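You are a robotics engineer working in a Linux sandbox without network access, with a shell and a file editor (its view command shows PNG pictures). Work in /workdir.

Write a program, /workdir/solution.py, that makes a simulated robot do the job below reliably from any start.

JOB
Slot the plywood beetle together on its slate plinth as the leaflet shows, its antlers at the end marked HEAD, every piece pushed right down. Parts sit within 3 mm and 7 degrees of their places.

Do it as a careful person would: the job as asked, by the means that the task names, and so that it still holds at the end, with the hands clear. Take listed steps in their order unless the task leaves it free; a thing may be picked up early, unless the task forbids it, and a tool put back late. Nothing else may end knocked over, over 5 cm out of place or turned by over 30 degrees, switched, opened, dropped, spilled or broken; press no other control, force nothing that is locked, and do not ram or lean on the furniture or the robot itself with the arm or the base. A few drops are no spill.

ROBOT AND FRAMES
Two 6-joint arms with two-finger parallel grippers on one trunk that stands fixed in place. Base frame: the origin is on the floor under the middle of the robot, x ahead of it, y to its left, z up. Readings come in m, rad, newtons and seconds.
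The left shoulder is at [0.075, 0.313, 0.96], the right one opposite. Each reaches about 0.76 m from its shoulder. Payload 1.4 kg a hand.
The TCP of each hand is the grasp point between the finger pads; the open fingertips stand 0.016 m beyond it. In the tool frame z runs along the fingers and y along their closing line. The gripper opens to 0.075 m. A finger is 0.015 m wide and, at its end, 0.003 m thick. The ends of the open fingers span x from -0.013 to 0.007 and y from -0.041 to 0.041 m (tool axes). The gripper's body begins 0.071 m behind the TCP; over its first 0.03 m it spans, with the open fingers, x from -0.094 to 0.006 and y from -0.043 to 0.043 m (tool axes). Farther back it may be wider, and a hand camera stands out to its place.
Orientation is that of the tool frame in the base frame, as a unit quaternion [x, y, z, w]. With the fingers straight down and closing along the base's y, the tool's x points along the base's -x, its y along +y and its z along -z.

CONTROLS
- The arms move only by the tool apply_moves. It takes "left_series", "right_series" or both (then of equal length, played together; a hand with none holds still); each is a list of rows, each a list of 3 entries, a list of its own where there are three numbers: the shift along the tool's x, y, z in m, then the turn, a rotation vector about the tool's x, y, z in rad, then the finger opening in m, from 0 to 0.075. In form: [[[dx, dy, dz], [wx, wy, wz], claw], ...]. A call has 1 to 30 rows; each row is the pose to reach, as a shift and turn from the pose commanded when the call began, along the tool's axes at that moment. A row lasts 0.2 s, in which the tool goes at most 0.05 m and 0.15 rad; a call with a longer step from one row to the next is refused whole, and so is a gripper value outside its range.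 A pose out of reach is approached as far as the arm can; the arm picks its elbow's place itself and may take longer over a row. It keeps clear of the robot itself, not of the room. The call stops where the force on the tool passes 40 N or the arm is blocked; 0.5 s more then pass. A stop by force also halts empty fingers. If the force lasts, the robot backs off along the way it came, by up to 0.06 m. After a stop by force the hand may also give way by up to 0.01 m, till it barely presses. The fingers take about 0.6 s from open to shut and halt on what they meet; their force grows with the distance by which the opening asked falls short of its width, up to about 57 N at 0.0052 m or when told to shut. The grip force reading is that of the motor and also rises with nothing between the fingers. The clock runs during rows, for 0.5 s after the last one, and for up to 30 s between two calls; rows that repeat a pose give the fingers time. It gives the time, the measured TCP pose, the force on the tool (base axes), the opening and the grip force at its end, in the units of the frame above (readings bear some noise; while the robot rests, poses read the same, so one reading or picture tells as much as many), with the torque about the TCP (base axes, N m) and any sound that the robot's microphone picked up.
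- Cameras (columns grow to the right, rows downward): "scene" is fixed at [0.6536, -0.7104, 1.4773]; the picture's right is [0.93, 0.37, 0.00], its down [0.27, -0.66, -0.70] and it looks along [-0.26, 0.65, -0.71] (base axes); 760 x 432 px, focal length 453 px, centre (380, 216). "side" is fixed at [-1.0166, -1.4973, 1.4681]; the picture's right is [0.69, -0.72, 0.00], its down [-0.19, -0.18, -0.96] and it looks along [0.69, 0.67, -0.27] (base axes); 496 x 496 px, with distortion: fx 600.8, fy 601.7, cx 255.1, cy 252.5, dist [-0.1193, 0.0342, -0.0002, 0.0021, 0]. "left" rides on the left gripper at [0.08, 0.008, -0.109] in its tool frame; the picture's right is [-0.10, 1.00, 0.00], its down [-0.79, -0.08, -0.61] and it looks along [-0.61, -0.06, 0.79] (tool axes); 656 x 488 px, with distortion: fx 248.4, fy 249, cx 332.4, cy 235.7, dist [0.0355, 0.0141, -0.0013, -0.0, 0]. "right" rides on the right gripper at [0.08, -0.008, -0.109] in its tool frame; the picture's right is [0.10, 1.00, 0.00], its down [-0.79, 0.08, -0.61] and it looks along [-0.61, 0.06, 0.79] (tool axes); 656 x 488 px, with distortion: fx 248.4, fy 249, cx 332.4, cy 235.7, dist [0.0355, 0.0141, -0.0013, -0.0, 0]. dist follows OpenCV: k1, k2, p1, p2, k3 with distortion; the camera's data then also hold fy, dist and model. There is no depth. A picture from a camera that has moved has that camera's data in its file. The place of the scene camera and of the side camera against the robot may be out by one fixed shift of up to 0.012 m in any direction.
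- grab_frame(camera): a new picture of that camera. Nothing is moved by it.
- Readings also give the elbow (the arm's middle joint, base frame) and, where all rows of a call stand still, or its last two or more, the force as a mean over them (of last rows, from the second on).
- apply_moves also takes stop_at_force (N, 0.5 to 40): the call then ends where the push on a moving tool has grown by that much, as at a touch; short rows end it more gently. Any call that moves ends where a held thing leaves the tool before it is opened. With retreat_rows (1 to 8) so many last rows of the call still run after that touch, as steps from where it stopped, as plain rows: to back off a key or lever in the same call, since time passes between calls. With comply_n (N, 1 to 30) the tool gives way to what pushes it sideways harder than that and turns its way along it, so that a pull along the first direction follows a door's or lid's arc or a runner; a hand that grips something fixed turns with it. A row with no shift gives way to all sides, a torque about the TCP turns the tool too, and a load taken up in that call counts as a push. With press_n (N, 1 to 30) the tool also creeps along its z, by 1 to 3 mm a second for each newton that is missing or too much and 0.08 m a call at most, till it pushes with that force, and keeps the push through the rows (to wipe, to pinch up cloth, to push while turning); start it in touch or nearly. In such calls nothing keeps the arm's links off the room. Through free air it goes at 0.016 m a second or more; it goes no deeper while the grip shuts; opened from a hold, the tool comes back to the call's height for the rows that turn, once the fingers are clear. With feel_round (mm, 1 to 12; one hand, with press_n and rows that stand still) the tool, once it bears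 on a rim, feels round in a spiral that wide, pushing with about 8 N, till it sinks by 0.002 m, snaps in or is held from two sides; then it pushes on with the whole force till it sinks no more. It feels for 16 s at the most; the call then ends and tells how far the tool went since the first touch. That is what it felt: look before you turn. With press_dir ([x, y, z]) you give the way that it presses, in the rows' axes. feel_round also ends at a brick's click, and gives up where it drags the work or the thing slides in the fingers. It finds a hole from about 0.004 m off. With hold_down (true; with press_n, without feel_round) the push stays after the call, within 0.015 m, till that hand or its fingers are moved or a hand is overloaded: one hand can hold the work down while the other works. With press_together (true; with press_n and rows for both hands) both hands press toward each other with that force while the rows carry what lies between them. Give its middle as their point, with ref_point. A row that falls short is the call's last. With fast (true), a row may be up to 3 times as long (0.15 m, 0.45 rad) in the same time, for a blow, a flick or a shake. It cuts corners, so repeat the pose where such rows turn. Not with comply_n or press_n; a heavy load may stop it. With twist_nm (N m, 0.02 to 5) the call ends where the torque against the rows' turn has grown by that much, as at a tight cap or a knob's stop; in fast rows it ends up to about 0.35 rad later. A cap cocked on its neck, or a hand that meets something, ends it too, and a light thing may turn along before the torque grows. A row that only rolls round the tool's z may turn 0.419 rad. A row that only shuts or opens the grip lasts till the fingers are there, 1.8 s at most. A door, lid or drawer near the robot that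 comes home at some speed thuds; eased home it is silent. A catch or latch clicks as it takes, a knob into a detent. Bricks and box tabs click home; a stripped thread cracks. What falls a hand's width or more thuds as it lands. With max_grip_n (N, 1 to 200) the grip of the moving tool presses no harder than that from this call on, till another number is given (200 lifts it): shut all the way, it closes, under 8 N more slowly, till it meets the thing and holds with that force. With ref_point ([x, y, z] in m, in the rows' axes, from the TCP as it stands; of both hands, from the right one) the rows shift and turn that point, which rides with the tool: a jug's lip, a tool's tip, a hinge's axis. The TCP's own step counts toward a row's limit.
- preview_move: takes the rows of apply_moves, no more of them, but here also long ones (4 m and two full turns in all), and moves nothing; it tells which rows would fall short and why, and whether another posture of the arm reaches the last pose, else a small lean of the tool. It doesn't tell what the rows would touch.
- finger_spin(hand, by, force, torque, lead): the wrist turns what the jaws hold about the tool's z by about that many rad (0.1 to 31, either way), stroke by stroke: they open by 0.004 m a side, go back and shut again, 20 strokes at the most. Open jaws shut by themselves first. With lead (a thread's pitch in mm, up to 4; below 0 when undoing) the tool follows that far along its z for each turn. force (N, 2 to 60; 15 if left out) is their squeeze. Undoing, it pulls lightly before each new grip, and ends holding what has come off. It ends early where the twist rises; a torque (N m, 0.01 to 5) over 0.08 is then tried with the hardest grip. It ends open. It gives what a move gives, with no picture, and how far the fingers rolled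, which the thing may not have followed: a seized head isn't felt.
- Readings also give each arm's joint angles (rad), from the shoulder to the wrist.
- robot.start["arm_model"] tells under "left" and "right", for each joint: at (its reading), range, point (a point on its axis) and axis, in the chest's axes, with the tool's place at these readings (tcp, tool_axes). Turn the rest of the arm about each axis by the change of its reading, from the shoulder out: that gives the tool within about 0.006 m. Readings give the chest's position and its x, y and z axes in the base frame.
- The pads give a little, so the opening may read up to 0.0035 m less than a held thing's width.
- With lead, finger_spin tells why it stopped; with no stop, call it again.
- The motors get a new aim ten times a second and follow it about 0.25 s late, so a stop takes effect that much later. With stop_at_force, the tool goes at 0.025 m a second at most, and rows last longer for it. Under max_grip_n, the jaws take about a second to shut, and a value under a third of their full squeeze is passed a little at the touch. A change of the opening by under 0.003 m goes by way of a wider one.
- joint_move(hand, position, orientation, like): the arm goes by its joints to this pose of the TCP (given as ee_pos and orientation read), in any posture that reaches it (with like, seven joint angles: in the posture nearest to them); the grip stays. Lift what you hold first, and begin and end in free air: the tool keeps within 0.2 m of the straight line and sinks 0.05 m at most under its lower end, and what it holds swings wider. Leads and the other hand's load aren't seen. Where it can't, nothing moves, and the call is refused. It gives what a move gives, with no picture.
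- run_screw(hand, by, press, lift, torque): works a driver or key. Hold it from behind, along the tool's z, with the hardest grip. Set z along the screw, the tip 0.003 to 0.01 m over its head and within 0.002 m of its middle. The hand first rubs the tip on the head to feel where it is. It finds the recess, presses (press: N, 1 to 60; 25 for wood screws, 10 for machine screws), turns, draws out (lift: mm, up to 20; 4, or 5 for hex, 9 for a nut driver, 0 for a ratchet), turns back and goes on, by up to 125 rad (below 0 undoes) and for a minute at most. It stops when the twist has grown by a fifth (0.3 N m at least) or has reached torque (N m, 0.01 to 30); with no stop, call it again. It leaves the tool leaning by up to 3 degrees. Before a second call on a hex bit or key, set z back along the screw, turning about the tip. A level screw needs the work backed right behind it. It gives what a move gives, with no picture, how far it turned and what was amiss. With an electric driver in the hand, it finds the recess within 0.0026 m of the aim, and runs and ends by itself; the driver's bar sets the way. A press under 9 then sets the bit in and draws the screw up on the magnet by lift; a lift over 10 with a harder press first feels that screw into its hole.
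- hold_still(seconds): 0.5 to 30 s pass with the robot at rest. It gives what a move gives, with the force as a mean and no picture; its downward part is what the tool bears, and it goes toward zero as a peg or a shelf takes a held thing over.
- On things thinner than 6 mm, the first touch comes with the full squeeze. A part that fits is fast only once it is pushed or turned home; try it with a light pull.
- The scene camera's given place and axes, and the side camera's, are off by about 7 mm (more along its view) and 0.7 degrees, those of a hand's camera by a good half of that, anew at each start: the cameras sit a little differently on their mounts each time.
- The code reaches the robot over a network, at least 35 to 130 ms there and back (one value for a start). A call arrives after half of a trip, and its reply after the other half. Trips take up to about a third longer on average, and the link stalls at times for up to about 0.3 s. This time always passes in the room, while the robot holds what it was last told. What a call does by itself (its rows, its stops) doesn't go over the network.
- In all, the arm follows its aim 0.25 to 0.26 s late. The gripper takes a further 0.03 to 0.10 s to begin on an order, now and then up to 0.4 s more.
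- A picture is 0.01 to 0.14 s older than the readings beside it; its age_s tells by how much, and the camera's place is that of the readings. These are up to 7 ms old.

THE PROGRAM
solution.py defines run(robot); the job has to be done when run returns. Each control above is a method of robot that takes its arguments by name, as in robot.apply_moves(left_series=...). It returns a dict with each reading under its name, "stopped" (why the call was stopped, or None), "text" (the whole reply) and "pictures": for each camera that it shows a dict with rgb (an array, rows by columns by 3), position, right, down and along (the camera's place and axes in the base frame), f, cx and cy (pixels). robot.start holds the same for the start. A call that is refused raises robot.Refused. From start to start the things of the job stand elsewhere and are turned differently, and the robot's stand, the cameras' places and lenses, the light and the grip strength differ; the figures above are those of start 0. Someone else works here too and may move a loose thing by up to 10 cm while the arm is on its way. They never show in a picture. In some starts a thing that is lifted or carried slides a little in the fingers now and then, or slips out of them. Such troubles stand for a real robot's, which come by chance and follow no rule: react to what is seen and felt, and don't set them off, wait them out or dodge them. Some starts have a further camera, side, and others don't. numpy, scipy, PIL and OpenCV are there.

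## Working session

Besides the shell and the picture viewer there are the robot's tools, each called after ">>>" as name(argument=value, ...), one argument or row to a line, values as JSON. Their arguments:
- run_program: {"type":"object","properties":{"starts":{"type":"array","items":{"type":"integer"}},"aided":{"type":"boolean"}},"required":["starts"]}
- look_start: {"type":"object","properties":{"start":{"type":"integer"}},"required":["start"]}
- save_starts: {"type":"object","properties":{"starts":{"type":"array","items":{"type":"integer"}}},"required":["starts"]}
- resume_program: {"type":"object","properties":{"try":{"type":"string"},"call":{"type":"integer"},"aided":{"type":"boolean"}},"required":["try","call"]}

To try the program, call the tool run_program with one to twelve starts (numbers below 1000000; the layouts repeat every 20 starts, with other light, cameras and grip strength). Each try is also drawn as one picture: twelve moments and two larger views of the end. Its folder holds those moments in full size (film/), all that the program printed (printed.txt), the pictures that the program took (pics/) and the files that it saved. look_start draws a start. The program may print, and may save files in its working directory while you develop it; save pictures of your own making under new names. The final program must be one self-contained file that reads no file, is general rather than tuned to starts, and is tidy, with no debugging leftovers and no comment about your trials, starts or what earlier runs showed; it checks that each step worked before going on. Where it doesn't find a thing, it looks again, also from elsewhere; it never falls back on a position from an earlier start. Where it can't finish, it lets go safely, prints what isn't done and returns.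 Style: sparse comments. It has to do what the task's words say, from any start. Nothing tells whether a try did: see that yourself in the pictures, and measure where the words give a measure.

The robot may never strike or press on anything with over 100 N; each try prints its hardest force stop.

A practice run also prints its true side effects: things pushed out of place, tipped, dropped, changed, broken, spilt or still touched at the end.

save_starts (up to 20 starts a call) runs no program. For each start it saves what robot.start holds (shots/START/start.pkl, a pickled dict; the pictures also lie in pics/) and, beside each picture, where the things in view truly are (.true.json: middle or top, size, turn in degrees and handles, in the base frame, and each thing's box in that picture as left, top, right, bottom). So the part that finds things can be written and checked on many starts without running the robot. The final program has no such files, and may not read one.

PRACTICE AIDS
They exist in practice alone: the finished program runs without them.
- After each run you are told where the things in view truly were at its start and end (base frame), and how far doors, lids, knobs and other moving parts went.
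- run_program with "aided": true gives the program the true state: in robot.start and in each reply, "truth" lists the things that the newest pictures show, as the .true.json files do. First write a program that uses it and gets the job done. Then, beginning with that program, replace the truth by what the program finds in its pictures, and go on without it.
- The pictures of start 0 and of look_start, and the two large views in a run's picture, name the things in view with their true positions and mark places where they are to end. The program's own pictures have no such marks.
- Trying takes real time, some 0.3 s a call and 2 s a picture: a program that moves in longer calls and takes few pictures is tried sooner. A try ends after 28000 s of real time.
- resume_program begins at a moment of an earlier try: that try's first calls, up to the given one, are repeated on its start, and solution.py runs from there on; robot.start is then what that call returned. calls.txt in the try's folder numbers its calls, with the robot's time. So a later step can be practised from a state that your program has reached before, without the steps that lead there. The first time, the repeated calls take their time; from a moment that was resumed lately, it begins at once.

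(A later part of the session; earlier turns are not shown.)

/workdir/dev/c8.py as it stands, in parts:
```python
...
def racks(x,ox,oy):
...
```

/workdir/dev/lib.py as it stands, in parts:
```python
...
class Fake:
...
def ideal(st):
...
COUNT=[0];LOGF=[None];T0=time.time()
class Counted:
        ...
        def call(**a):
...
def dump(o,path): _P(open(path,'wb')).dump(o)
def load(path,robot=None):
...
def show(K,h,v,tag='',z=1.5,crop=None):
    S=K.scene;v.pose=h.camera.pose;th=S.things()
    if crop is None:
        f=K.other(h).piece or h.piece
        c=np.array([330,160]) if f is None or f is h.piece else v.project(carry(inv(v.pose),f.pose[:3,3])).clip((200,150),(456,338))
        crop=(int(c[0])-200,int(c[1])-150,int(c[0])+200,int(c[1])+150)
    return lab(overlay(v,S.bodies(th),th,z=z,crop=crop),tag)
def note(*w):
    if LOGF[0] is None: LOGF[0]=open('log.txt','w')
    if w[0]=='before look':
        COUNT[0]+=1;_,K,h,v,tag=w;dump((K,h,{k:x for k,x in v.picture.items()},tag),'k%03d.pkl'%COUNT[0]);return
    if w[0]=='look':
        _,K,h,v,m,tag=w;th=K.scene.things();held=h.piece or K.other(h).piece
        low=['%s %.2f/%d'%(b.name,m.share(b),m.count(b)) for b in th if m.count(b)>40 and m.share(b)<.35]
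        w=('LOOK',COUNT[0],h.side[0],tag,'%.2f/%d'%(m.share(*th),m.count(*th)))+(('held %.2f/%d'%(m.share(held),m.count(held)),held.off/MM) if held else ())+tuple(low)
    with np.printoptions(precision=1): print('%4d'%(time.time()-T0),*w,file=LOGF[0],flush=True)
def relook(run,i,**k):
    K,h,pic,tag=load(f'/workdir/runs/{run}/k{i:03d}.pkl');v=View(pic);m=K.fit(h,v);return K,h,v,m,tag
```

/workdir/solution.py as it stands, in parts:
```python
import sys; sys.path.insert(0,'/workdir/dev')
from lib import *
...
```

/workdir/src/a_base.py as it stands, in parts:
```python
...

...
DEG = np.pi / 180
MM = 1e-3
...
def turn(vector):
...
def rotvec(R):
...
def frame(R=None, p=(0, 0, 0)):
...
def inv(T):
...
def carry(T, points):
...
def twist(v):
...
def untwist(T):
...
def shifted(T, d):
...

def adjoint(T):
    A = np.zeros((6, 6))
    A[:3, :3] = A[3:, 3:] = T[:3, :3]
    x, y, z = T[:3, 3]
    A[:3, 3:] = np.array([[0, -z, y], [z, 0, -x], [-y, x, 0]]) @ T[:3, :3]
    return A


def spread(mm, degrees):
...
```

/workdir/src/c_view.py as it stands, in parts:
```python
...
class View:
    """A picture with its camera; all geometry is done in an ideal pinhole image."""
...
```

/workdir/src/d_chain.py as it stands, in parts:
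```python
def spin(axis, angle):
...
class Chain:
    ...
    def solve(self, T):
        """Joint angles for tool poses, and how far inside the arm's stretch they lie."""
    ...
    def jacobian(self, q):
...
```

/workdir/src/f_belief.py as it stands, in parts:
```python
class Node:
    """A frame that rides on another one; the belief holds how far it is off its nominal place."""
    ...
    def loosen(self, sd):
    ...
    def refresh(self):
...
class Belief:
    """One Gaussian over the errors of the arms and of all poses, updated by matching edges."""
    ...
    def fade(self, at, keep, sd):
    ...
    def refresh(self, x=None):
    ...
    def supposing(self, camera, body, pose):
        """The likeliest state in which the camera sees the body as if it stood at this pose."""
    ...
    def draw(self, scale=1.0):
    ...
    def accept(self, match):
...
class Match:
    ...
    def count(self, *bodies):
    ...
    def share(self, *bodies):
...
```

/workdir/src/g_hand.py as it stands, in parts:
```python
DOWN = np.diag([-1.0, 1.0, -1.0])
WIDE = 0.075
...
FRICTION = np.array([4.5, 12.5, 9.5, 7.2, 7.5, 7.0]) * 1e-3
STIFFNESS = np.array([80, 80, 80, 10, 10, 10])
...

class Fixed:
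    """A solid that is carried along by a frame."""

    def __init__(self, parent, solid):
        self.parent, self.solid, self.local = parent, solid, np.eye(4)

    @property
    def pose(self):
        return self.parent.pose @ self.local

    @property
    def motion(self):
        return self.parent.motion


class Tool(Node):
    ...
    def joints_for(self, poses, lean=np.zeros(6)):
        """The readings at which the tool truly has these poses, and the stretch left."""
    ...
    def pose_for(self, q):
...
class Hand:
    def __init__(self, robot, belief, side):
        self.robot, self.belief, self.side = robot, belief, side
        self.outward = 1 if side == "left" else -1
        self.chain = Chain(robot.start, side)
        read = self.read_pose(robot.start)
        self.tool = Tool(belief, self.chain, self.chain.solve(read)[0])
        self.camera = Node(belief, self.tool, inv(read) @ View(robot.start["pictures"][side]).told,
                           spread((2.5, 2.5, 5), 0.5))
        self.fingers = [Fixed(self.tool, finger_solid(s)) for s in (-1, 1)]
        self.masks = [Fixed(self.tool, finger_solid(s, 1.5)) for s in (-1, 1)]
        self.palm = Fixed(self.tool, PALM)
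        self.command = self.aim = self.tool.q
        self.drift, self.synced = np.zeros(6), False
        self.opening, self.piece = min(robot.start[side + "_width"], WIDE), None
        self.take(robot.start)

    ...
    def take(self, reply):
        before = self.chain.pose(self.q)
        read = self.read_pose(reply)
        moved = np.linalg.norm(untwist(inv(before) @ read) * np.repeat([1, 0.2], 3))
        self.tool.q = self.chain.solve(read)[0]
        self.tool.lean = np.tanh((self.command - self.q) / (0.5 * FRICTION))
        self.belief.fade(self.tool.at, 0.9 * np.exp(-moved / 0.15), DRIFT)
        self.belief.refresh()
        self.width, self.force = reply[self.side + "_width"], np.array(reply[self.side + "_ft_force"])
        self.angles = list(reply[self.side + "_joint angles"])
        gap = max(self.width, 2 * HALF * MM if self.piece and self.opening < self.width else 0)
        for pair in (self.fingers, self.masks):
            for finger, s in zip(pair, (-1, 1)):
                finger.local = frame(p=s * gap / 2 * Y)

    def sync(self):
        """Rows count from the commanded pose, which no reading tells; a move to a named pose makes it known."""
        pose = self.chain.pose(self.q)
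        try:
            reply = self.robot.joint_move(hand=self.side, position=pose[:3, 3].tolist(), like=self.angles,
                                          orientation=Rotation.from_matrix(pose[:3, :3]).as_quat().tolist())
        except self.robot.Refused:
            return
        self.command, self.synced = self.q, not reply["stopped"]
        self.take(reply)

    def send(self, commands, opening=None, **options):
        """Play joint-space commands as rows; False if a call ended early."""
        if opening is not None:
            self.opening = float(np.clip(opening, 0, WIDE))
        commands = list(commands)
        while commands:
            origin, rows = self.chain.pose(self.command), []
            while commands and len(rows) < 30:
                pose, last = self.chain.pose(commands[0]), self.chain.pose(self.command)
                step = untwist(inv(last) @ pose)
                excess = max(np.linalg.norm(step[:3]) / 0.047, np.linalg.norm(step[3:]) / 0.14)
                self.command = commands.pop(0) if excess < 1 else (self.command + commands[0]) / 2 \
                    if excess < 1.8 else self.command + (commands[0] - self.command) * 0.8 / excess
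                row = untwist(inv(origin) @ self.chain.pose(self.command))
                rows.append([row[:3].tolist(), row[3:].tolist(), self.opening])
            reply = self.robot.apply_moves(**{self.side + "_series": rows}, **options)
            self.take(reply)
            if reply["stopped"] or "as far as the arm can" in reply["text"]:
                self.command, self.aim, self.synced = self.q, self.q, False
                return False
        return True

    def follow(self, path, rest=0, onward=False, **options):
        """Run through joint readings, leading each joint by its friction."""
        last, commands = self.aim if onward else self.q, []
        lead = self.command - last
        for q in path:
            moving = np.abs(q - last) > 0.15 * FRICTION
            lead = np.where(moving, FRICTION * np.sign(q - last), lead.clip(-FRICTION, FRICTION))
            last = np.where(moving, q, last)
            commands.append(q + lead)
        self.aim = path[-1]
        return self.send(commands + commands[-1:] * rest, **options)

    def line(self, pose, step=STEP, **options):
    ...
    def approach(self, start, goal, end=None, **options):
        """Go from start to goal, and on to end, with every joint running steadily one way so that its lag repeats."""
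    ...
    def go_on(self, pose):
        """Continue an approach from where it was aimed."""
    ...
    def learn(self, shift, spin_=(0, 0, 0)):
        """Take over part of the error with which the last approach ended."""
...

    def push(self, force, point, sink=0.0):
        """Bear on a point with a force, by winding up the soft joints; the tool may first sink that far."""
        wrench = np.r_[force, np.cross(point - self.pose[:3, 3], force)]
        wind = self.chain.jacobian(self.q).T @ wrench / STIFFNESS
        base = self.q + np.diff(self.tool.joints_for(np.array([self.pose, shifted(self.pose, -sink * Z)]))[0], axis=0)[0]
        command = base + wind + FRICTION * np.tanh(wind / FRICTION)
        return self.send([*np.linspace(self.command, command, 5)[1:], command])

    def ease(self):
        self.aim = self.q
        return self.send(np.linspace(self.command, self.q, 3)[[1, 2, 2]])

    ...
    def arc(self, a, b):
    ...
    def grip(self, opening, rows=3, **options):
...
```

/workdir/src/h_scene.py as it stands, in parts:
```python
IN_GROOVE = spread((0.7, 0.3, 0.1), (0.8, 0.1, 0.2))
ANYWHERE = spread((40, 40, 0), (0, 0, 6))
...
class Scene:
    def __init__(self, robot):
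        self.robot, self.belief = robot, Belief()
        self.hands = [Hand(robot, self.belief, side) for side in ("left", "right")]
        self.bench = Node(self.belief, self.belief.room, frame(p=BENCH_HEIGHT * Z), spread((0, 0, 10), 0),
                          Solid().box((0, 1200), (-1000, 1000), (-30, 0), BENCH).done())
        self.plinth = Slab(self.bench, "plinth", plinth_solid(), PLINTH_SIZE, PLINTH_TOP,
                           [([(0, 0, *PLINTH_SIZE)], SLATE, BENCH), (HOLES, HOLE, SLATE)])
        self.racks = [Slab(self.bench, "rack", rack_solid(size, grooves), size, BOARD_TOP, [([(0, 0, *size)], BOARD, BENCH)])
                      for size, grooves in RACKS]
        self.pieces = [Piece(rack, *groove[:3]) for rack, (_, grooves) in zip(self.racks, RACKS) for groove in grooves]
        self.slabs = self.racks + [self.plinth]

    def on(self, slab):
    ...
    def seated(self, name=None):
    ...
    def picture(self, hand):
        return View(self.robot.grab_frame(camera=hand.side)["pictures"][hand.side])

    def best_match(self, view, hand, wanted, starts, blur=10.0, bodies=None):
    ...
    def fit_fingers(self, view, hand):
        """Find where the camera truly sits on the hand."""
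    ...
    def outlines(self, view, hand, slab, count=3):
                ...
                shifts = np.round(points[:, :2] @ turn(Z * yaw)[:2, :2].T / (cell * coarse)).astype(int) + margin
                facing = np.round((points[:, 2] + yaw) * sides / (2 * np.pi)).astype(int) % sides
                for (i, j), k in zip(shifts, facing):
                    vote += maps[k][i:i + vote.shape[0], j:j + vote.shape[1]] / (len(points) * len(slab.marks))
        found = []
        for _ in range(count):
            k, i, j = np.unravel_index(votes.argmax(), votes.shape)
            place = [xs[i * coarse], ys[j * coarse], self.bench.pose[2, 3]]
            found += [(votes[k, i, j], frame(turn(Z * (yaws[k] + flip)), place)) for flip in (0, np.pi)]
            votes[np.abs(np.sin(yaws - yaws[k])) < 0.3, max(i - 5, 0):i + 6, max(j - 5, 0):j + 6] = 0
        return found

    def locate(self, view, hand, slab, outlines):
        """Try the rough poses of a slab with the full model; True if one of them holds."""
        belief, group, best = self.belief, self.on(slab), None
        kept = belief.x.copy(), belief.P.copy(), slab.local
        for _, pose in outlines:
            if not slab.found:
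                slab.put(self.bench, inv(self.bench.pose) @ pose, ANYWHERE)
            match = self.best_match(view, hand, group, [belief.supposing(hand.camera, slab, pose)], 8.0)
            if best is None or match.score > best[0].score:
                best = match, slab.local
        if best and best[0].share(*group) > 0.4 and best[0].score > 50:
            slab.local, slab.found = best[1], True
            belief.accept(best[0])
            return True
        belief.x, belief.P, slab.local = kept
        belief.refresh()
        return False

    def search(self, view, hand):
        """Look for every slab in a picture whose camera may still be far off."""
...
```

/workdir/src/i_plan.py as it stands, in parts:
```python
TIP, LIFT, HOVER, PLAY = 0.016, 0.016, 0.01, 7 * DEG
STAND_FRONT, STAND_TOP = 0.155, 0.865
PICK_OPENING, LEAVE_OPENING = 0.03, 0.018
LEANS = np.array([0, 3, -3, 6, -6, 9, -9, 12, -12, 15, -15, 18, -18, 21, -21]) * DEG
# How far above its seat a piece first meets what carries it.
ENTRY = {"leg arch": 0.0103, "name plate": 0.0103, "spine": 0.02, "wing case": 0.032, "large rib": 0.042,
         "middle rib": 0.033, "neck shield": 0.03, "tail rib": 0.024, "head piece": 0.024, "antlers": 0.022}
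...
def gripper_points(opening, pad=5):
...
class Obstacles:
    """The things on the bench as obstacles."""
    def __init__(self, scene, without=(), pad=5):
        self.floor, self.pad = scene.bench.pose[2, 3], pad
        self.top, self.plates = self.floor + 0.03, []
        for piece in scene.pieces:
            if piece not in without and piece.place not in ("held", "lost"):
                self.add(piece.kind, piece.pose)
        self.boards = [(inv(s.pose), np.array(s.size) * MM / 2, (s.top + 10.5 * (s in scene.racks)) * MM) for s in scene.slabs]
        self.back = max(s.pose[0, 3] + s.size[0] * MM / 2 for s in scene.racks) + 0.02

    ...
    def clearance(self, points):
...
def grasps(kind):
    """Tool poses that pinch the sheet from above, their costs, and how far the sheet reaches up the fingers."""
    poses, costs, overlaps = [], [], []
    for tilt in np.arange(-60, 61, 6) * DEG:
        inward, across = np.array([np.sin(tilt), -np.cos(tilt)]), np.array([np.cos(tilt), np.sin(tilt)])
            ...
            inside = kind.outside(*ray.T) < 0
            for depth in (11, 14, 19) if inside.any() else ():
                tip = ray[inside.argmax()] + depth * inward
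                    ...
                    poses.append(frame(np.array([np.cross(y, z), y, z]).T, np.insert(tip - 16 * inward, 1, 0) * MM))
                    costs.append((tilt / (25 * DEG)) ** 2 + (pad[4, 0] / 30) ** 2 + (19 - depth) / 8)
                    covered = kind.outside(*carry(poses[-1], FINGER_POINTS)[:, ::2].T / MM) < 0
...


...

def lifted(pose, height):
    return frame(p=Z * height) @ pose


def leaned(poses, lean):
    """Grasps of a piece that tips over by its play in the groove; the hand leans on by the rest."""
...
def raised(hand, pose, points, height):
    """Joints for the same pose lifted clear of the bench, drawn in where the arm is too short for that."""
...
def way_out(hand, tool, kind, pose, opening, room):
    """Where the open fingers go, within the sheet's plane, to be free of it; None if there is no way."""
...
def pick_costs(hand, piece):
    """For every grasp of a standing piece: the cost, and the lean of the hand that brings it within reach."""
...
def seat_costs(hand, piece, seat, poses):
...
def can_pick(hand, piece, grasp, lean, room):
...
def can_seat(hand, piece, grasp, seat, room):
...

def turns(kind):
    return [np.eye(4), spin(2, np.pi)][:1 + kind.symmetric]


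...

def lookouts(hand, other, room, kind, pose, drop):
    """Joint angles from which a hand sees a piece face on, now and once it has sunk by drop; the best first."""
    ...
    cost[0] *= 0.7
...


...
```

View /workdir/pics/a.png

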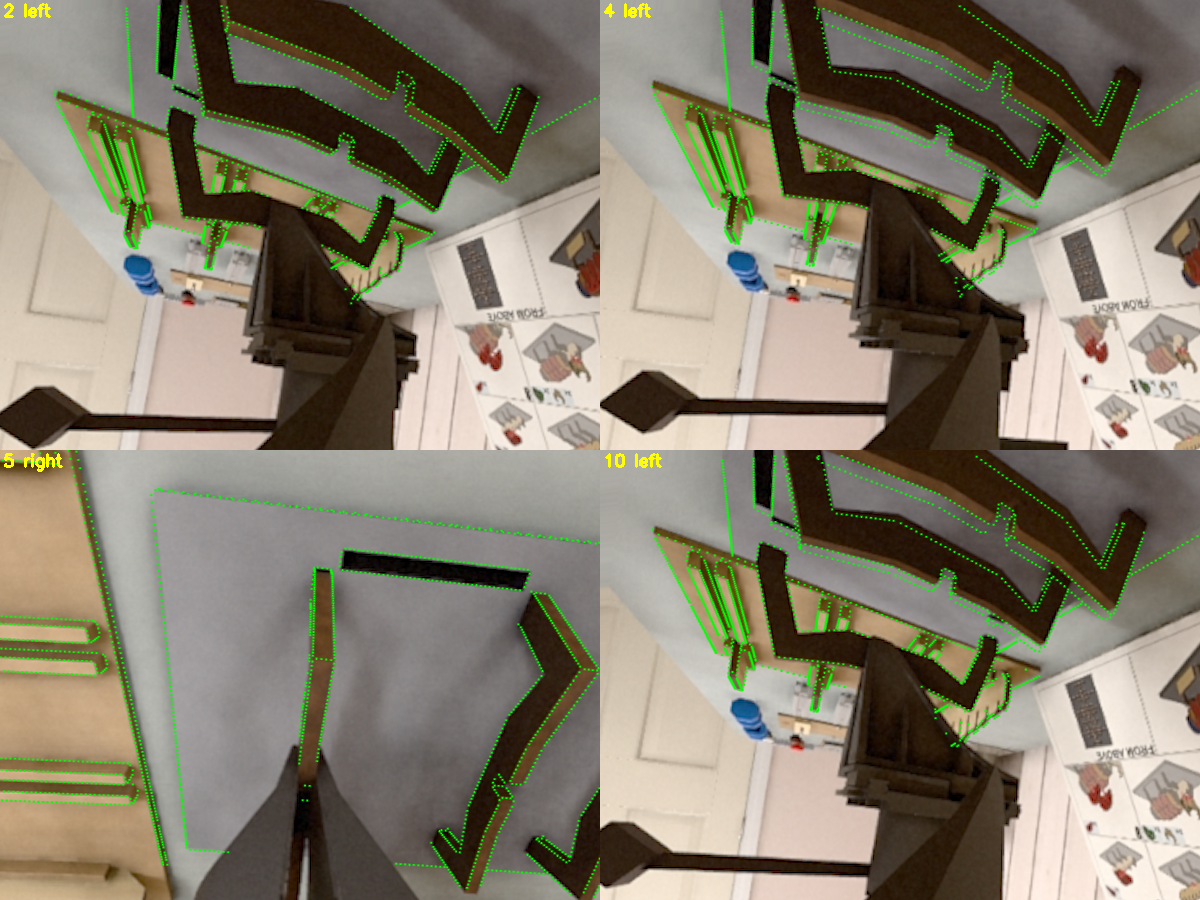

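```bash
cd /workdir; python - <<'E'
import re
def sub(path,old,new):
    s=open(path).read();assert s.count(old)==1,(path,old,s.count(old));open(path,'w').write(s.replace(old,new))
def between(path,a,b,new):
    s=open(path).read();i=s.index(a);j=s.index(b,i) if b else len(s);open(path,'w').write(s[:i]+new+s[j:])
G='src/g_hand.py'
sub(G,'class Fixed:','''class Slipped(Exception):
    """A piece has left the fingers that held it."""


class Fixed:''')
sub(G,"self.opening, self.piece = min(robot.start[side + \"_width\"], WIDE), None","self.opening, self.piece, self.other = min(robot.start[side + \"_width\"], WIDE), None, None")
sub(G,"0.9 * np.exp(-moved / 0.15)","np.exp(-moved / 0.15 - min(moved / 0.02, 0.1))")
between(G,"    def sync(self):","    def send(",'''    def call(self, control, **arguments):
        """Use a control of the robot. An arm at rest creeps, so both take the new readings."""
        reply = getattr(self.robot, control)(**arguments)
        for hand in (self, self.other):
            hand.take(reply)
        return reply

    def sync(self):
        """Rows count from the commanded pose, which no reading tells; a move to a named pose makes it known."""
        q, pose = self.q, self.chain.pose(self.q)
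        try:
            reply = self.call("joint_move", hand=self.side, position=pose[:3, 3].tolist(), like=self.angles,
                              orientation=Rotation.from_matrix(pose[:3, :3]).as_quat().tolist())
        except self.robot.Refused:
            return
        self.command, self.synced = q, not reply["stopped"]

''')
between(G,"            reply = self.robot.apply_moves","    def follow(",'''            reply = self.call("apply_moves", **{self.side + "_series": rows}, **options)
            cut = reply["stopped"] or "as far as the arm can" in reply["text"]
            if cut:
                self.command, self.aim, self.synced = self.q, self.q, False
            if self.piece and not self.opening and self.width < 0.002:
                raise Slipped(self)
            if cut:
                return False
        return True

''')
between(G,"    def push(","    def ease(",'''    def wind(self, force, point):
        """How far the soft joints must be wound up to bear on a point with a force."""
        return self.chain.jacobian(self.q).T @ np.r_[force, np.cross(point - self.pose[:3, 3], force)] / STIFFNESS

    def nearby(self, poses):
        q = self.tool.joints_for(np.array([self.pose, *poses]))[0]
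        return self.q + q[1:] - q[0]

    def push(self, force, point, sink=0.0):
        wind = self.wind(force, point)
        command = self.nearby([lifted(self.pose, -sink)])[0] + wind + FRICTION * np.tanh(wind / FRICTION)
        return self.send([*np.linspace(self.command, command, 5)[1:], command])

    def wiggle(self, force, point, middle, swing):
        """Bear on a point and twist to and fro about the upright through it."""
        angles = middle + swing * np.sin(np.arange(11) * np.pi / 5)
        poses = frame(p=point) @ spin(2, angles) @ frame(p=-point) @ lifted(self.pose, -0.002)
        return self.follow(self.nearby(poses) + self.wind(force, point), onward=True)

''')
I='src/i_plan.py'
sub(I,'''def lifted(pose, height):
    return frame(p=Z * height) @ pose


''','')
sub('src/a_base.py','def adjoint(','''def lifted(T, height):
    return frame(p=Z * height) @ T


def adjoint(''')
sub(I,"for depth in (11, 14, 19) if","for depth in (11, 14, 19, 24) if")
sub(I,"(19 - depth) / 8","(24 - depth) / 8")
between(I,"def turns(kind):","def lookouts(",'''def postures(piece, seat):
    """The ways a piece may go into a seat, with their costs; the name plate may lean within its play."""
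    leans = (0, -3, 3) if piece.name == "name plate" else (0,)
    return [(abs(lean), seat @ spin(2, flip * np.pi) @ spin(0, lean * DEG))
            for flip in range(1 + piece.kind.symmetric) for lean in leans]


Route = namedtuple("Route", "cost piece hand grasp lean seat")


def takes(hand, piece):
    poses, base, _ = grasps(piece.kind)
    costs, leans = pick_costs(hand, piece)
    return poses, base + costs, leans


def direct_route(scene, piece, seat):
    """The cheapest way for one hand to take a standing piece and set it into its seat."""
    routes = []
    for hand in scene.hands:
        poses, picking, leans = takes(hand, piece)
        for extra, way in postures(piece, seat):
            costs = extra + picking + seat_costs(hand, piece, scene.plinth.pose @ way, poses)
            routes += [Route(costs[i], piece, hand, poses[i], leans[i], way) for i in np.flatnonzero(np.isfinite(costs))]
    found = []
    for extra, pad in ((0, 5), (6, 0)):
        room = Obstacles(scene, [piece], pad)
        for route in sorted(routes, key=lambda r: r.cost)[:4000]:
            if found and route.cost + extra > found[0].cost:
                break
            if (can_seat(route.hand, piece, route.grasp, scene.plinth.pose @ route.seat, room)
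                    and can_pick(route.hand, piece, route.grasp, route.lean, room)):
                found = [route._replace(cost=route.cost + extra)]
    return found[0] if found else None


def free_spots(scene, piece, room):
    """Upright poses on the bare bench between the racks."""
    corners = np.vstack([carry(rack.pose, rack.solid.corners) for rack in scene.racks])
    front, (right, left) = corners[:, 0].min(), sorted(rack.pose[1, 3] for rack in scene.racks)
    ends = np.outer(np.linspace(-0.5, 0.5, 5), X) * piece.kind.length * MM
    spots = [frame(turn(Z * yaw), (x, y, room.floor)) for x in np.arange(front - APRON, front + 0.2, 0.02)
             for y in np.arange(right, left, 0.02) for yaw in np.arange(12) * np.pi / 12]
    feet = np.array([carry(spot, ends) for spot in spots])
    free = feet[..., 0].min(1) > front - APRON - 0.001
    for T, half, _ in room.boards:
        free &= (np.abs(carry(T, feet)[..., :2]) - half).max(-1).min(1) > 0.02
    for kind, _, middle in room.plates:
        free &= np.linalg.norm(feet - middle, axis=-1).min(1) > 0.05
    return np.array(spots)[free]


def some(costs, test, count=24):
    """The cheapest few that pass a test, taken in ever longer strides for the sake of variety."""
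    order, chosen, k = np.argsort(costs)[:np.isfinite(costs).sum()], [], 0
    while k < len(order) and len(chosen) < count:
        passed = test(order[k])
        chosen += [order[k]] * bool(passed)
        k += 1 + passed * len(chosen)
    return chosen


def spot_costs(hand, piece, spots, poses, costs):
    """For each spot the cheapest of these grasps, with the piece either way round."""
    ways = np.array([spin(2, flip * np.pi) for flip in (0, 1)])
    table = costs + seat_costs(hand, piece, spots[:, None, None] @ ways[:, None], poses)
    return table.reshape(len(spots), -1).min(1), np.unravel_index(table.reshape(len(spots), -1).argmin(1), table.shape[1:])


def relay_route(scene, piece, seat):
    """A route to a spot on the bench from which the piece can be taken anew and set into its seat."""
    room = Obstacles(scene, [piece], 0)
    spots, (poses, base, _) = free_spots(scene, piece, room), grasps(piece.kind)
    onward, routes = np.full(len(spots), np.inf), []
    for hand in scene.hands:
        for extra, way in postures(piece, seat):
            costs = extra + base + seat_costs(hand, piece, scene.plinth.pose @ way, poses)
            fit = some(costs, lambda i: can_seat(hand, piece, poses[i], scene.plinth.pose @ way, room), 8)
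            if fit and len(spots):
                onward = np.minimum(onward, spot_costs(hand, piece, spots, poses[fit], costs[fit])[0])
    spots, onward = spots[np.isfinite(onward)], onward[np.isfinite(onward)]
    for hand in scene.hands if len(spots) else ():
        _, costs, leans = takes(hand, piece)
        fit = some(costs, lambda i: can_pick(hand, piece, poses[i], leans[i], room))
        if fit:
            total, (flips, picks) = spot_costs(hand, piece, spots, poses[fit], costs[fit])
            routes += [Route(c, piece, hand, poses[fit[i]], leans[fit[i]], spot @ spin(2, flip * np.pi))
                       for c, spot, flip, i in zip(total + onward, spots, flips, picks) if np.isfinite(c)]
    there = copy(piece)
    usable = (r for r in sorted(routes, key=lambda r: r.cost) if can_seat(r.hand, piece, r.grasp, r.seat, room))
    for route, _ in zip(usable, range(8)):
        there.pose = route.seat
        if direct_route(scene, there, seat):
            return route._replace(cost=route.cost + RELAY_COST)
    return None


''')
sub(I,"PICK_OPENING, LEAVE_OPENING = 0.03, 0.018\n","PICK_OPENING, LEAVE_OPENING = 0.03, 0.018\nAPRON, RELAY_COST = 0.03, 10\n")
sub(I,"if piece not in without and piece.place","if piece.at not in [p.at for p in without] and piece.place")
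H='src/h_scene.py'
sub(H,'''        self.bench = Node(''','''        self.hands[0].other, self.hands[1].other = self.hands[::-1]
        self.bench = Node(''')
sub(H,'View(self.robot.grab_frame(camera=hand.side)["pictures"][hand.side])','View(hand.call("grab_frame", camera=hand.side)["pictures"][hand.side])')
sub(H,"self.robot, self.belief = robot, Belief()","self.belief = Belief()")
sub(H,"found += [(votes[k, i, j], frame(turn(Z * (yaws[k] + flip)), place)) for flip in (0, np.pi)]","found += [(votes[n, i, j], frame(turn(Z * yaws[n]), place)) for n in (k, k - len(yaws) // 2)]")
between(H,"        for _, pose in outlines:","            slab.local, slab.found",'''        for vote, pose in outlines:
            if not slab.found:
                slab.put(self.bench, inv(self.bench.pose) @ pose, ANYWHERE)
            match = self.best_match(view, hand, group, [belief.supposing(hand.camera, slab, pose)], 8.0)
            match.score += 150 * (vote - 0.5) * (slab is self.plinth)
            if best is None or match.score > best[0].score:
                best = match, slab.local
        if best and best[0].share(*group) > (0.33 if slab is self.plinth else 0.4) and best[0].score > 50:
''')
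E
cat > src/j_skill.py <<'E'
IN_HAND = spread((1.5, 0.15, 1.5), (0.25, 1.2, 0.25))
SLIDE = spread((1.5, 0, 2.5), (0, 1.5, 0))
# How far a seated piece may stand off its seat within its play.
SLACK = {"leg arch": spread((0.5, 0.4, 0.4), (1.5, 0.3, 0.3)), "spine": spread((1, 0.5, 0.7), (0.7, 0.5, 0.3)),
         "name plate": spread((0.4, 0.4, 0.4), (2, 0.3, 0.4)), "wing case": spread((0.6, 0.5, 0.5), (1.5, 0.5, 0.8))}
RIB_SLACK = spread((0.3, 0.4, 0.4), (1.2, 0.7, 1.5))
RESTLESS = spread((0.5, 0.5, 0.3), (0.05, 0.05, 0.1))
# Places of the left hand for looking over the bench: x, y, z, and its pitch and yaw in degrees.
SURVEY = [(0.38, 0.2, 1.04, 13, 0), (0.45, 0.24, 1.02, 22, 25), (0.42, 0.16, 1.0, 10, -60),
          (0.34, 0.1, 1.0, 10, -20), (0.4, 0.36, 1.0, 8, -30), (0.48, 0.1, 0.98, 15, -35)]


def note(*words):
    pass


class Skills:
    def __init__(self, robot):
        self.scene = Scene(robot)
        self.belief, self.hands = self.scene.belief, self.scene.hands

    def look(self, hand):
        view = self.scene.picture(hand)
        note("before look", self, hand, view)
        match = self.fit(hand, view)
        note("look", self, hand, view, match)
        return match

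    def fit(self, hand, view):
        scene, things = self.scene, self.scene.things()
        for slab in scene.slabs:
            slab.loosen(RESTLESS)
        match = scene.best_match(view, hand, things, [None])
        if match.share(*things) < 0.45:
            again = scene.best_match(view, hand, things, [self.belief.draw(1.5) for _ in range(4)])
            match = max(match, again, key=lambda m: m.score)
        for piece in (h.piece for h in self.hands if h.piece):
            if match.count(piece) > 25 and match.share(piece) < 0.4:
                steps = [(x, 0, -z, 0, 0, 0) for x, z in ((0, 4), (0, 8), (0, 13), (-6, 5), (6, 5), (0, -5))]
                match = self.refit(hand, view, match, piece, 3 * SLIDE, np.array(steps) * MM)
        if match.share(*things) > 0.35:
            self.belief.accept(match)
        return match

    def refit(self, hand, view, match, body, sd, steps):
        """Try whether the picture fits clearly better with one body shifted."""
        kept, starts = self.belief.P.copy(), np.tile(match.x, (len(steps), 1))
        starts[:, body.at] += steps
        body.loosen(sd)
        again = self.scene.best_match(view, hand, self.scene.things(), starts, 5.0)
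        self.belief.P = kept
        note("refit", body.name, "%.1f" % (again.score - match.score), (again.x - match.x)[body.at] / MM)
        return again if again.score > match.score + 4 else match

    def survey(self):
        scene = self.scene
        for k, (x, y, z, pitch, yaw) in enumerate(SURVEY):
            if k >= 3 and all(slab.found for slab in scene.slabs):
                break
            for hand in self.hands:
                R = turn(Z * hand.outward * yaw * DEG) @ turn(-Y * pitch * DEG) @ DOWN
                q = hand.chain.solve(frame(R, (x, hand.outward * y, z)))[0]
                if hand.gap(hand.arc(hand.q, q), hand.other).min() < 0.05:
                    hand.other.swing(hand.other.chain.solve(frame(DOWN, (0.28, -0.45 * hand.outward, 0.99)))[0])
                hand.swing(q, opening=WIDE, rest=1)
                view = scene.picture(hand)
                scene.fit_fingers(view, hand)
                seen = scene.search(view, hand)
                note("survey", k, hand.side, [slab.name for slab in seen])
        return all(slab.found for slab in scene.slabs)

    def load_points(self, hand):
        points = gripper_points(max(hand.opening, 0.006))
        if hand.piece:
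            points = np.vstack([points, carry(inv(hand.pose) @ hand.piece.pose, hand.piece.kind.rim)])
        return points

    def stops(self, hand, pose):
        """Joint angles that lead over everything on the bench to this pose, and the room they leave the other arm."""
        points, room = self.load_points(hand), Obstacles(self.scene)
        for margin in (0.02, 0.04, 0.07, 0.11):
            a, b = (raised(hand, p, points, room.top + margin) for p in (hand.pose, pose))
            if all(room.clearance(carry(T, points)) > 0.012 for T in hand.tool.pose_for(hand.arc(a, b))):
                break
        stops = [a, b, hand.tool.joints_for(pose)[0]]
        path = np.vstack([hand.arc(u, v) for u, v in zip([hand.q] + stops, stops)])
        return stops, hand.gap(path, hand.other).min()

    def travel(self, hand, pose, **options):
        stops, gap = self.stops(hand, pose)
        if gap < 0.04 + 0.04 * bool(hand.piece):
            self.park(hand.other)
        return hand.swing(*stops, rest=1, **options)

    def park(self, hand):
        pose = frame(DOWN, (0.25, 0.48 * hand.outward, 0.97))
        if np.linalg.norm(hand.pose[:3, 3] - pose[:3, 3]) > 0.03:
            hand.swing(*self.stops(hand, pose)[0])

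    def watch(self, hand, piece, drop=0.0):
        """Bring a free hand to where its camera sees the piece."""
        room, body = Obstacles(self.scene, [piece]), gripper_points(WIDE)
        top = room.top if piece.place == "held" else Obstacles(self.scene).top
        for q, cost in zip(*lookouts(hand, hand.other, room, piece.kind, piece.pose, drop)):
            points = carry(hand.tool.pose_for(q), body)
            if hand.gap(q, hand.other) > 0.05 and points[:, 2].min() > top + 0.025 and room.clearance(points) > 0.025:
                if np.array_equal(q, hand.q):
                    return True
                stops, gap = self.stops(hand, hand.tool.pose_for(q))
                if gap > 0.035:
                    note("watch", "%.1f" % cost, q)
                    return hand.swing(*stops, rest=2, opening=WIDE)
        return False

    def grasp(self, route, opening=PICK_OPENING):
        """Close the fingers on a standing piece; False if it isn't there."""
        piece, hand = route.piece, route.hand
        grasp = lambda: piece.pose @ leaned(route.grasp, route.lean)
        away = way_out(hand, grasp(), piece.kind, piece.pose, opening, Obstacles(self.scene, [piece], 0))
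        above = inv(grasp()) @ (lifted(grasp(), 0.03) if away is None else away)
        self.travel(hand, grasp() @ above, opening=opening)
        match = self.look(hand)
        if match.count(piece) > 25 and match.share(piece) < 0.2:
            return False
        for attempt in range(3):
            hand.approach(grasp() @ (above if attempt == 0 else twist(untwist(above) / 2)), grasp())
            miss = hand.pose[:3, 3] - grasp()[:3, 3]
            note("grasp miss", miss / MM, hand.drift / MM)
            hand.learn(miss)
            if np.abs(miss).max() < 0.0025:
                break
        hand.grip(0, 6, max_grip_n=7 if abs(route.lean) > PLAY else 200)
        note("width", hand.width)
        if not 0.003 < hand.width < 0.012:
            hand.grip(opening)
            hand.line(grasp() @ above, 0.008)
            return False
        piece.off[3] += np.clip(route.lean, -PLAY, PLAY)
        self.belief.refresh()
        self.take_up(hand, piece)
        return True

    def pick(self, route):
        hand = route.hand
        if not self.grasp(route):
            return False
        hand.line(lifted(hand.pose, LIFT + 0.003), 0.006)
        if abs(route.lean) > PLAY:
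            hand.grip(0, 3, max_grip_n=200)
            hand.piece.loosen(SLIDE)
        return True

    def take_up(self, hand, piece):
        """From now on the piece rides with the hand, flat between the pads."""
        held = inv(hand.pose) @ piece.pose
        normal = held[:3, 1] * np.sign(held[1, 1])
        pads = frame(p=Z * TIP / 2)
        held = pads @ frame(turn(np.cross(normal, Y))) @ inv(pads) @ held
        held[1, 3] = 0
        piece.place, hand.piece = "held", piece
        piece.put(hand.tool, held, IN_HAND)

    def observe(self, hand, drop):
        """Look at a held piece from both hands; returns the hand that sees it best."""
        hand.piece.loosen(SLIDE)
        eye = hand.other if self.watch(hand.other, hand.piece, drop) else hand
        for viewer in dict.fromkeys([eye, hand]):
            self.look(viewer)
        return eye

    def let_go(self, hand, opening, place, parent, local, sd):
        piece, room = hand.piece, Obstacles(self.scene, pad=0)
        hand.grip(opening, 3)
        piece.place, hand.piece = place, None
        piece.put(parent, local, sd)
        away = way_out(hand, hand.pose, piece.kind, piece.pose, opening, room)
        hand.line(lifted(hand.pose, 0.03) if away is None else away, 0.008, rest=1)

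    def set_down(self, hand, spot):
        """Stand the held piece on the bench."""
        piece, bench = hand.piece, self.scene.bench
        goal = lambda z: lifted(spot, z + bench.pose[2, 3] - spot[2, 3]) @ inv(piece.pose) @ hand.pose
        self.travel(hand, goal(0.025))
        self.observe(hand, 0.025)
        hand.approach(goal(0.02), goal(0.003), goal(-0.004))
        hand.ease()
        note("set down", untwist(inv(spot) @ piece.pose) / MM, hand.force)
        place = frame(spin(2, np.arctan2(piece.pose[1, 0], piece.pose[0, 0]))[:3, :3], [*piece.pose[:2, 3], bench.pose[2, 3]])
        self.let_go(hand, PICK_OPENING, "loose", bench, inv(bench.pose) @ place, spread((1.5, 1.5, 0.3), (0.3, 0.2, 1.5)))
        self.look(hand.other)

    def jostle(self):
        for piece in self.scene.seated():
            self.belief.fade(piece.at, 0.7, SLACK.get(piece.name, RIB_SLACK))
        self.belief.refresh()
E
cat > src/k_fitting.py <<'E'
CARRIERS = {"leg arch": "plinth", "name plate": "plinth", "spine": "leg arch", "wing case": "large rib"}
HOME = 0.0025


class Fitting:
    """A held piece on its way into its seat."""

    def __init__(self, skills, hand, seat):
        self.skills, self.scene, self.hand, self.piece, self.seat = skills, skills.scene, hand, hand.piece, seat
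        self.entry, self.carrier = ENTRY[self.piece.name], CARRIERS.get(self.piece.name, "spine")
        self.eye = hand
        # Beyond the outer legs a plain push would tip the beetle, so there it aims inward.
        self.overhang = max(abs(seat[0, 3]) - LEG_STATIONS[-1] * MM, 0) / 0.042
        self.inward = -np.sign(seat[0, 3]) * self.overhang * self.scene.plinth.pose[:3, 0]

    def target(self):
        """The seat, shifted along with the slots of the pieces that carry it."""
        plinth, seat, shifts = self.scene.plinth, self.seat, []
        for other in self.scene.seated(self.carrier):
            along = seat[:3, 0]
            crossing = seat[:3, 3] + along * ((other.seat[:3, 3] - seat[:3, 3]) @ along) + Z * self.entry * 0.7
            shifts.append(carry(other.pose @ inv(other.seat), crossing) - carry(plinth.pose, crossing))
        return shifted(plinth.pose @ seat, (np.mean(shifts, 0) if shifts else 0) - 0.0005 * self.inward)

    def goal(self, height):
        return lifted(self.target(), height) @ inv(self.piece.pose) @ self.hand.pose

    def said(self):
        return untwist(inv(self.target()) @ self.piece.pose) / MM

    @property
    def height(self):
        return self.piece.pose[2, 3] - self.target()[2, 3]

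    @property
    def aside(self):
        return (self.piece.pose[:3, 3] - self.target()[:3, 3]) * (1, 1, 0)

    @property
    def yaw(self):
        return rotvec(self.piece.pose[:3, :3] @ self.target()[:3, :3].T)[2]

    def run(self):
        self.skills.travel(self.hand, self.goal(self.entry + HOVER))
        self.eye = self.skills.observe(self.hand, self.entry + HOVER)
        level = self.entry
        for attempt in range(14):
            if self.enter(level, attempt):
                if self.drive():
                    return True
                level = min(self.height, self.entry)
        return False

    def enter(self, level, attempt):
        """Come down on the level where the piece may catch; True once it is past."""
        hand, gentle = self.hand, self.overhang > 0.6
        hand.approach(self.goal(level + 0.014), self.goal(level + 0.003), self.goal(level - (0.006 if gentle else 0.009)))
        note("peck", self.said(), hand.force, hand.drift / MM)
        if self.height < level - 0.004:
            return True
        landed = self.height
        if landed > level + 0.003 or attempt % 3 == 1:
            self.piece.loosen(SLIDE / 2)
            self.skills.look(self.eye)
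        self.skills.look(hand)
        note("seen", self.said())
        if self.height < level - 0.003:
            return True
        hand.learn(self.aside, Z * self.yaw)
        return (self.carrier == "plinth" or attempt > 1) and not gentle and self.height < level + 0.003 and self.work(5)

    def work(self, cycles):
        """Twist the piece under a light push until it sinks."""
        level = self.height
        for cycle in range(cycles):
            if np.linalg.norm(self.aside) > 0.003:
                break
            force = (-400 * self.aside).clip(-1, 1) + 3.5 * self.inward - 4 * Z
            swing = (0.035, 0.05, 0.065)[min(cycle, 2)] if self.carrier == "plinth" else 0.03
            self.hand.wiggle(force, self.piece.pose[:3, 3], -self.yaw, swing)
            note("wiggled", self.said(), self.hand.force)
            if self.height < level - 0.0035:
                self.hand.ease()
                return True
        return False

    def drive(self):
        """Lower the piece along its slot and press it home; True if it is seen to be there."""
        hand, gentle = self.hand, self.overhang > 0.6
        while self.height > (0.008 if gentle else 0.004):
            before = self.height
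            if np.linalg.norm(self.aside) > 0.0012:
                hand.learn(0.6 * self.aside)
            hand.go_on(self.goal(max(before - (0.009 if gentle else 0.015), 0.003 if gentle else -0.004)))
            note("down", self.said(), hand.force)
            if before - self.height < 0.0015:
                break
        if self.height < 0.0105 or not gentle:
            self.press()
            if 0.003 < self.height < 0.0105:
                self.press()
        if self.settled():
            return True
        if self.height < 0.0105:
            self.work(2)
            self.press()
            return self.settled()
        self.skills.look(hand)
        return False

    def press(self):
        force = 5.5 * self.inward - (10 - 4 * self.overhang) * Z
        self.hand.push(force, carry(self.piece.pose, 0.012 * Z), np.clip(self.height, 0, 0.009))
        note("pressed", self.said(), self.hand.force)

    def settled(self):
        self.hand.ease()
        self.piece.loosen(SLIDE / 2)
        self.skills.jostle()
        self.skills.look(self.eye)
        note("seen", self.said())
        return self.height < HOME

    def release(self):
        piece, scene = self.piece, self.scene
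        spine = scene.seated("spine") if self.carrier not in ("plinth", "leg arch") else []
        parent, local = (spine[0], inv(spine[0].seat) @ self.seat) if spine else (scene.plinth, self.seat)
        piece.seat = self.seat
        self.skills.let_go(self.hand, LEAVE_OPENING, "seated", parent, local, SLACK.get(piece.name, RIB_SLACK) + spread((0, 0, 1), 0))
        self.skills.jostle()
        self.skills.look(self.eye)
        note("seated", piece.name, piece.off / MM, piece.sd / MM)
E
cat > src/m_job.py <<'E'
class Stuck(Exception):
    """The job cannot go on."""


class Job(Skills):
    def plan(self, name, seat):
        """The route for the next move toward a seat, and whether it leads there."""
        pieces = [p for p in self.scene.pieces if p.name == name and p.place in ("rack", "loose")]
        pieces = [p for p in pieces if p.place == "loose"] or pieces
        for planner in (direct_route, relay_route):
            routes = [route for route in (planner(self.scene, piece, seat) for piece in pieces) if route]
            if routes:
                return min(routes, key=lambda route: route.cost), planner is direct_route
        raise Stuck(f"the {name} cannot be brought to its seat")

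    def fill(self, name, seat):
        for _ in range(3):
            route, direct = self.plan(name, seat)
            note("=====", name, route.hand.side, direct, "cost %.1f lean %.0f tilt %.0f" % (route.cost, route.lean / DEG, np.arcsin(route.grasp[0, 2]) / DEG), route.grasp[:3, 3] / MM)
            if not self.pick(route):
                raise Stuck(f"the {name} is not where it was")
            if not direct:
                self.set_down(route.hand, route.seat)
                continue
            fitting = Fitting(self, route.hand, route.seat)
            if not fitting.run():
                raise Stuck(f"the {name} does not go in")
            return fitting.release()
        raise Stuck(f"the {name} does not get to its seat")

    def build(self):
        if not all(slab.found for slab in self.scene.slabs) and not self.survey():
            raise Stuck("the plinth or a rack is not to be seen")
        for name, seat in sum(STEPS, [])[len(self.scene.seated()):]:
            note("checkpoint", self)
            self.fill(name, seat)
        note("checkpoint", self)
        for hand in self.hands:
            self.park(hand)
E
python - <<'E'
s=open('/workdir/dev/lib.py').read()
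s=s.replace("""        COUNT[0]+=1;_,K,h,v,tag=w;dump""","""        COUNT[0]+=1;_,K,h,v=w;tag=sys._getframe(2).f_code.co_name;dump""")
s=s.replace("""_,K,h,v,m,tag=w;th=K.scene.things();held=h.piece or K.other(h).piece""","""_,K,h,v,m=w;tag=sys._getframe(2).f_code.co_name;th=K.scene.things();held=h.piece or h.other.piece""")
s=s.replace("f=K.other(h).piece or h.piece","f=h.other.piece or h.piece")
s=s.replace("""    if w[0]=='look':""","""    if w[0]=='checkpoint':
        K=w[1];k=len(K.scene.seated());n=K.hands[0].robot.n;dump((K,n),'c%02d.pkl'%k);w=('#####',k,'call',n,'cpu %.0f'%time.process_time())
    if w[0]=='look':""")
open('/workdir/dev/lib.py','w').write(s)
E
cat > dev/driver.py <<'E'
import sys; sys.path.insert(0,'/workdir/dev')
from lib import *
RESUME={}
def run(robot):
    robot=Counted(robot);st=int(os.getcwd().split('start')[1].split('_')[0])
    if st in RESUME:
        K,robot.n=load('/workdir/runs/'+RESUME[st],robot)
    else:
        K=Job(robot)
    try: K.build();print('done')
    except (Stuck,Slipped) as e:
        note('END',repr(e));print(repr(e),len(K.scene.seated()))
        for h in K.hands: K.look(h)
E
cp dev/driver.py solution.py
cat > dev/d2.py <<'E'
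from lib import *
def sim(st):
    K=Job(Fake(st));K.scene=S=ideal(st);K.belief=S.belief;K.hands=S.hands;out=[]
    for name,seat in sum(STEPS,[]):
        t=time.time()
        try:
            r,d=K.plan(name,seat);txt=''
            if not d:
                r.piece.place='loose';r.piece.put(S.bench,inv(S.bench.pose)@r.seat,IN_GROOVE);txt='RELAY(%s%.0f l%.0f %.2f,%.2f)'%(r.hand.side[0],r.cost,r.lean/DEG,*r.seat[:2,3]);r,d=K.plan(name,seat)
            txt+='%s%.0f'%(r.hand.side[0],r.cost)+('/%.0f'%(r.lean/DEG) if r.lean else '');p=r.piece;seat=r.seat
        except Stuck: txt='NONE:'+name;p=[p for p in S.pieces if p.name==name and p.place!='seated'][0]
        p.place='seated';p.seat=seat;p.put(S.plinth,seat,IN_GROOVE);t=time.time()-t
        out.append(txt+('[%.0fs]'%t if t>4 else ''))
    print(st,*out,flush=True)
for st in sys.argv[1:]: sim(int(st))
E
cd dev; (timeout 550 python d2.py 1 7 14 0 12 2 3 4 5 6 > /tmp/a.txt 2>&1 &) ; timeout 550 python d2.py 8 16 19 9 10 11 13 15 17 18 > /tmp/b.txt 2>&1; sleep 20; cat /tmp/a.txt /tmp/b.txt
```

```text
1 r1 r1 r2/3 r20/18 l2 l3/6 l13/15 r3/3 l1 l9/6 l1 RELAY(l26 l15 0.38,-0.11)r2 RELAY(l12 l0 0.38,-0.05)r2[4s] RELAY(r14 l0 0.38,-0.21)l4[5s] r3 NONE:name plate
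7 l2 r2 r1 r6/6 l0 l0 l2/6 l0 l0 l0 l1 RELAY(l19 l6 0.33,-0.03)r8 l4 RELAY(r11 l0 0.33,-0.09)l1[11s] r4 RELAY(r13 l0 0.33,-0.07)l6[15s]
14 r1 r1 r1 r0 l0 l0 l0 l0 l1 l0 l2 l1 l1 r1 r2 r6[6s]
0 l4/3 l8/6 r1 r13/15 l1 l2/6 l13/15 l2 l1 l4/3 l1 l26/21 RELAY(l14 l0 0.38,0.12)l4[4s] r2 r2 r6
12 l2/3 r4 r2/3 r20/18 l1 l3/6 l16/18 l1 l2 l2/3 l3 l15/15 l3 r4 r8/6 r6
2 r2 r1 r1 r2/6 l1 l1 l3/6 l1 l2 l0 l4 l3/6 l1 r2 r2 r6[8s]
3 r1 r1 r1 r0 l0 l0 l1 l0 l1 l0 l2 l1 l1 r2 r2 r6[6s]
4 r1 r1 r1 r0 l0 l0 l0 l0 l0 l0 l1 l1 l1 r2 r2 r6[4s]
5 r2 r1 r1 r2/6 l1 l1 l3/6 l2 l2 l1 l3 l3/6 l3 r2 r2 r6[4s]
6 l1 r1 r1 r0 l0 l0 l0 l0 l0 l0 l1 l1 l1 r2 r2 r6[6s]
8 r1 r1 r1 r2/6 l2 l3 l7/6 l2 r4/3 l1 RELAY(l11 l0 0.33,-0.09)r1 l3/6 l1 r2 r3 r9[14s]
16 r1 r1 r1 r2/6 l2 l2 l3/6 r2 l1 l5 l1 RELAY(l21 l6 0.37,0.03)r9 RELAY(l12 l0 0.35,0.03)r2[6s] r2 r2 r6
19 l5/3 l11/9 r1 r17/18 l1 l2/6 l13/15 l2 l0 l3/3 l1 l27/21 RELAY(l14 l0 0.38,0.18)l4[8s] r3 r3 r6
9 l2 l3/3 r1 r3/6 l1 l1 l2/6 l1 l1 l1 l1 l4/6 l1 r2 r3 r6
10 r1 r1 l6/3 r4/6 l0 l1 l2/6 l1 l1 l0 l3 l3/6 l1 r3 r3 r6
11 r1 r1 l6/6 r0 l0 l0 l0 l0 l1 l0 l1 l1 l1 r2 r2 r6
13 l1 r2 r1 r1 l0 l0 l1 l0 l1 l0 l2 l1 l1 r2 r3 r6[4s]
15 r1 r1 r1 r0 l0 l1 l1 l0 l1 l0 l3 l1 l1 r2 r2 r6[7s]
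17 r2 r1 r1 r2/6 l1 l1 l3/6 l2 l0 l2 l1 l11/12 l4 r2 r2 r6
18 r1 r1 r1 r0 l0 l0 l0 l0 l1 l0 l2 l1 l1 r1 r2 r6[7s]
```

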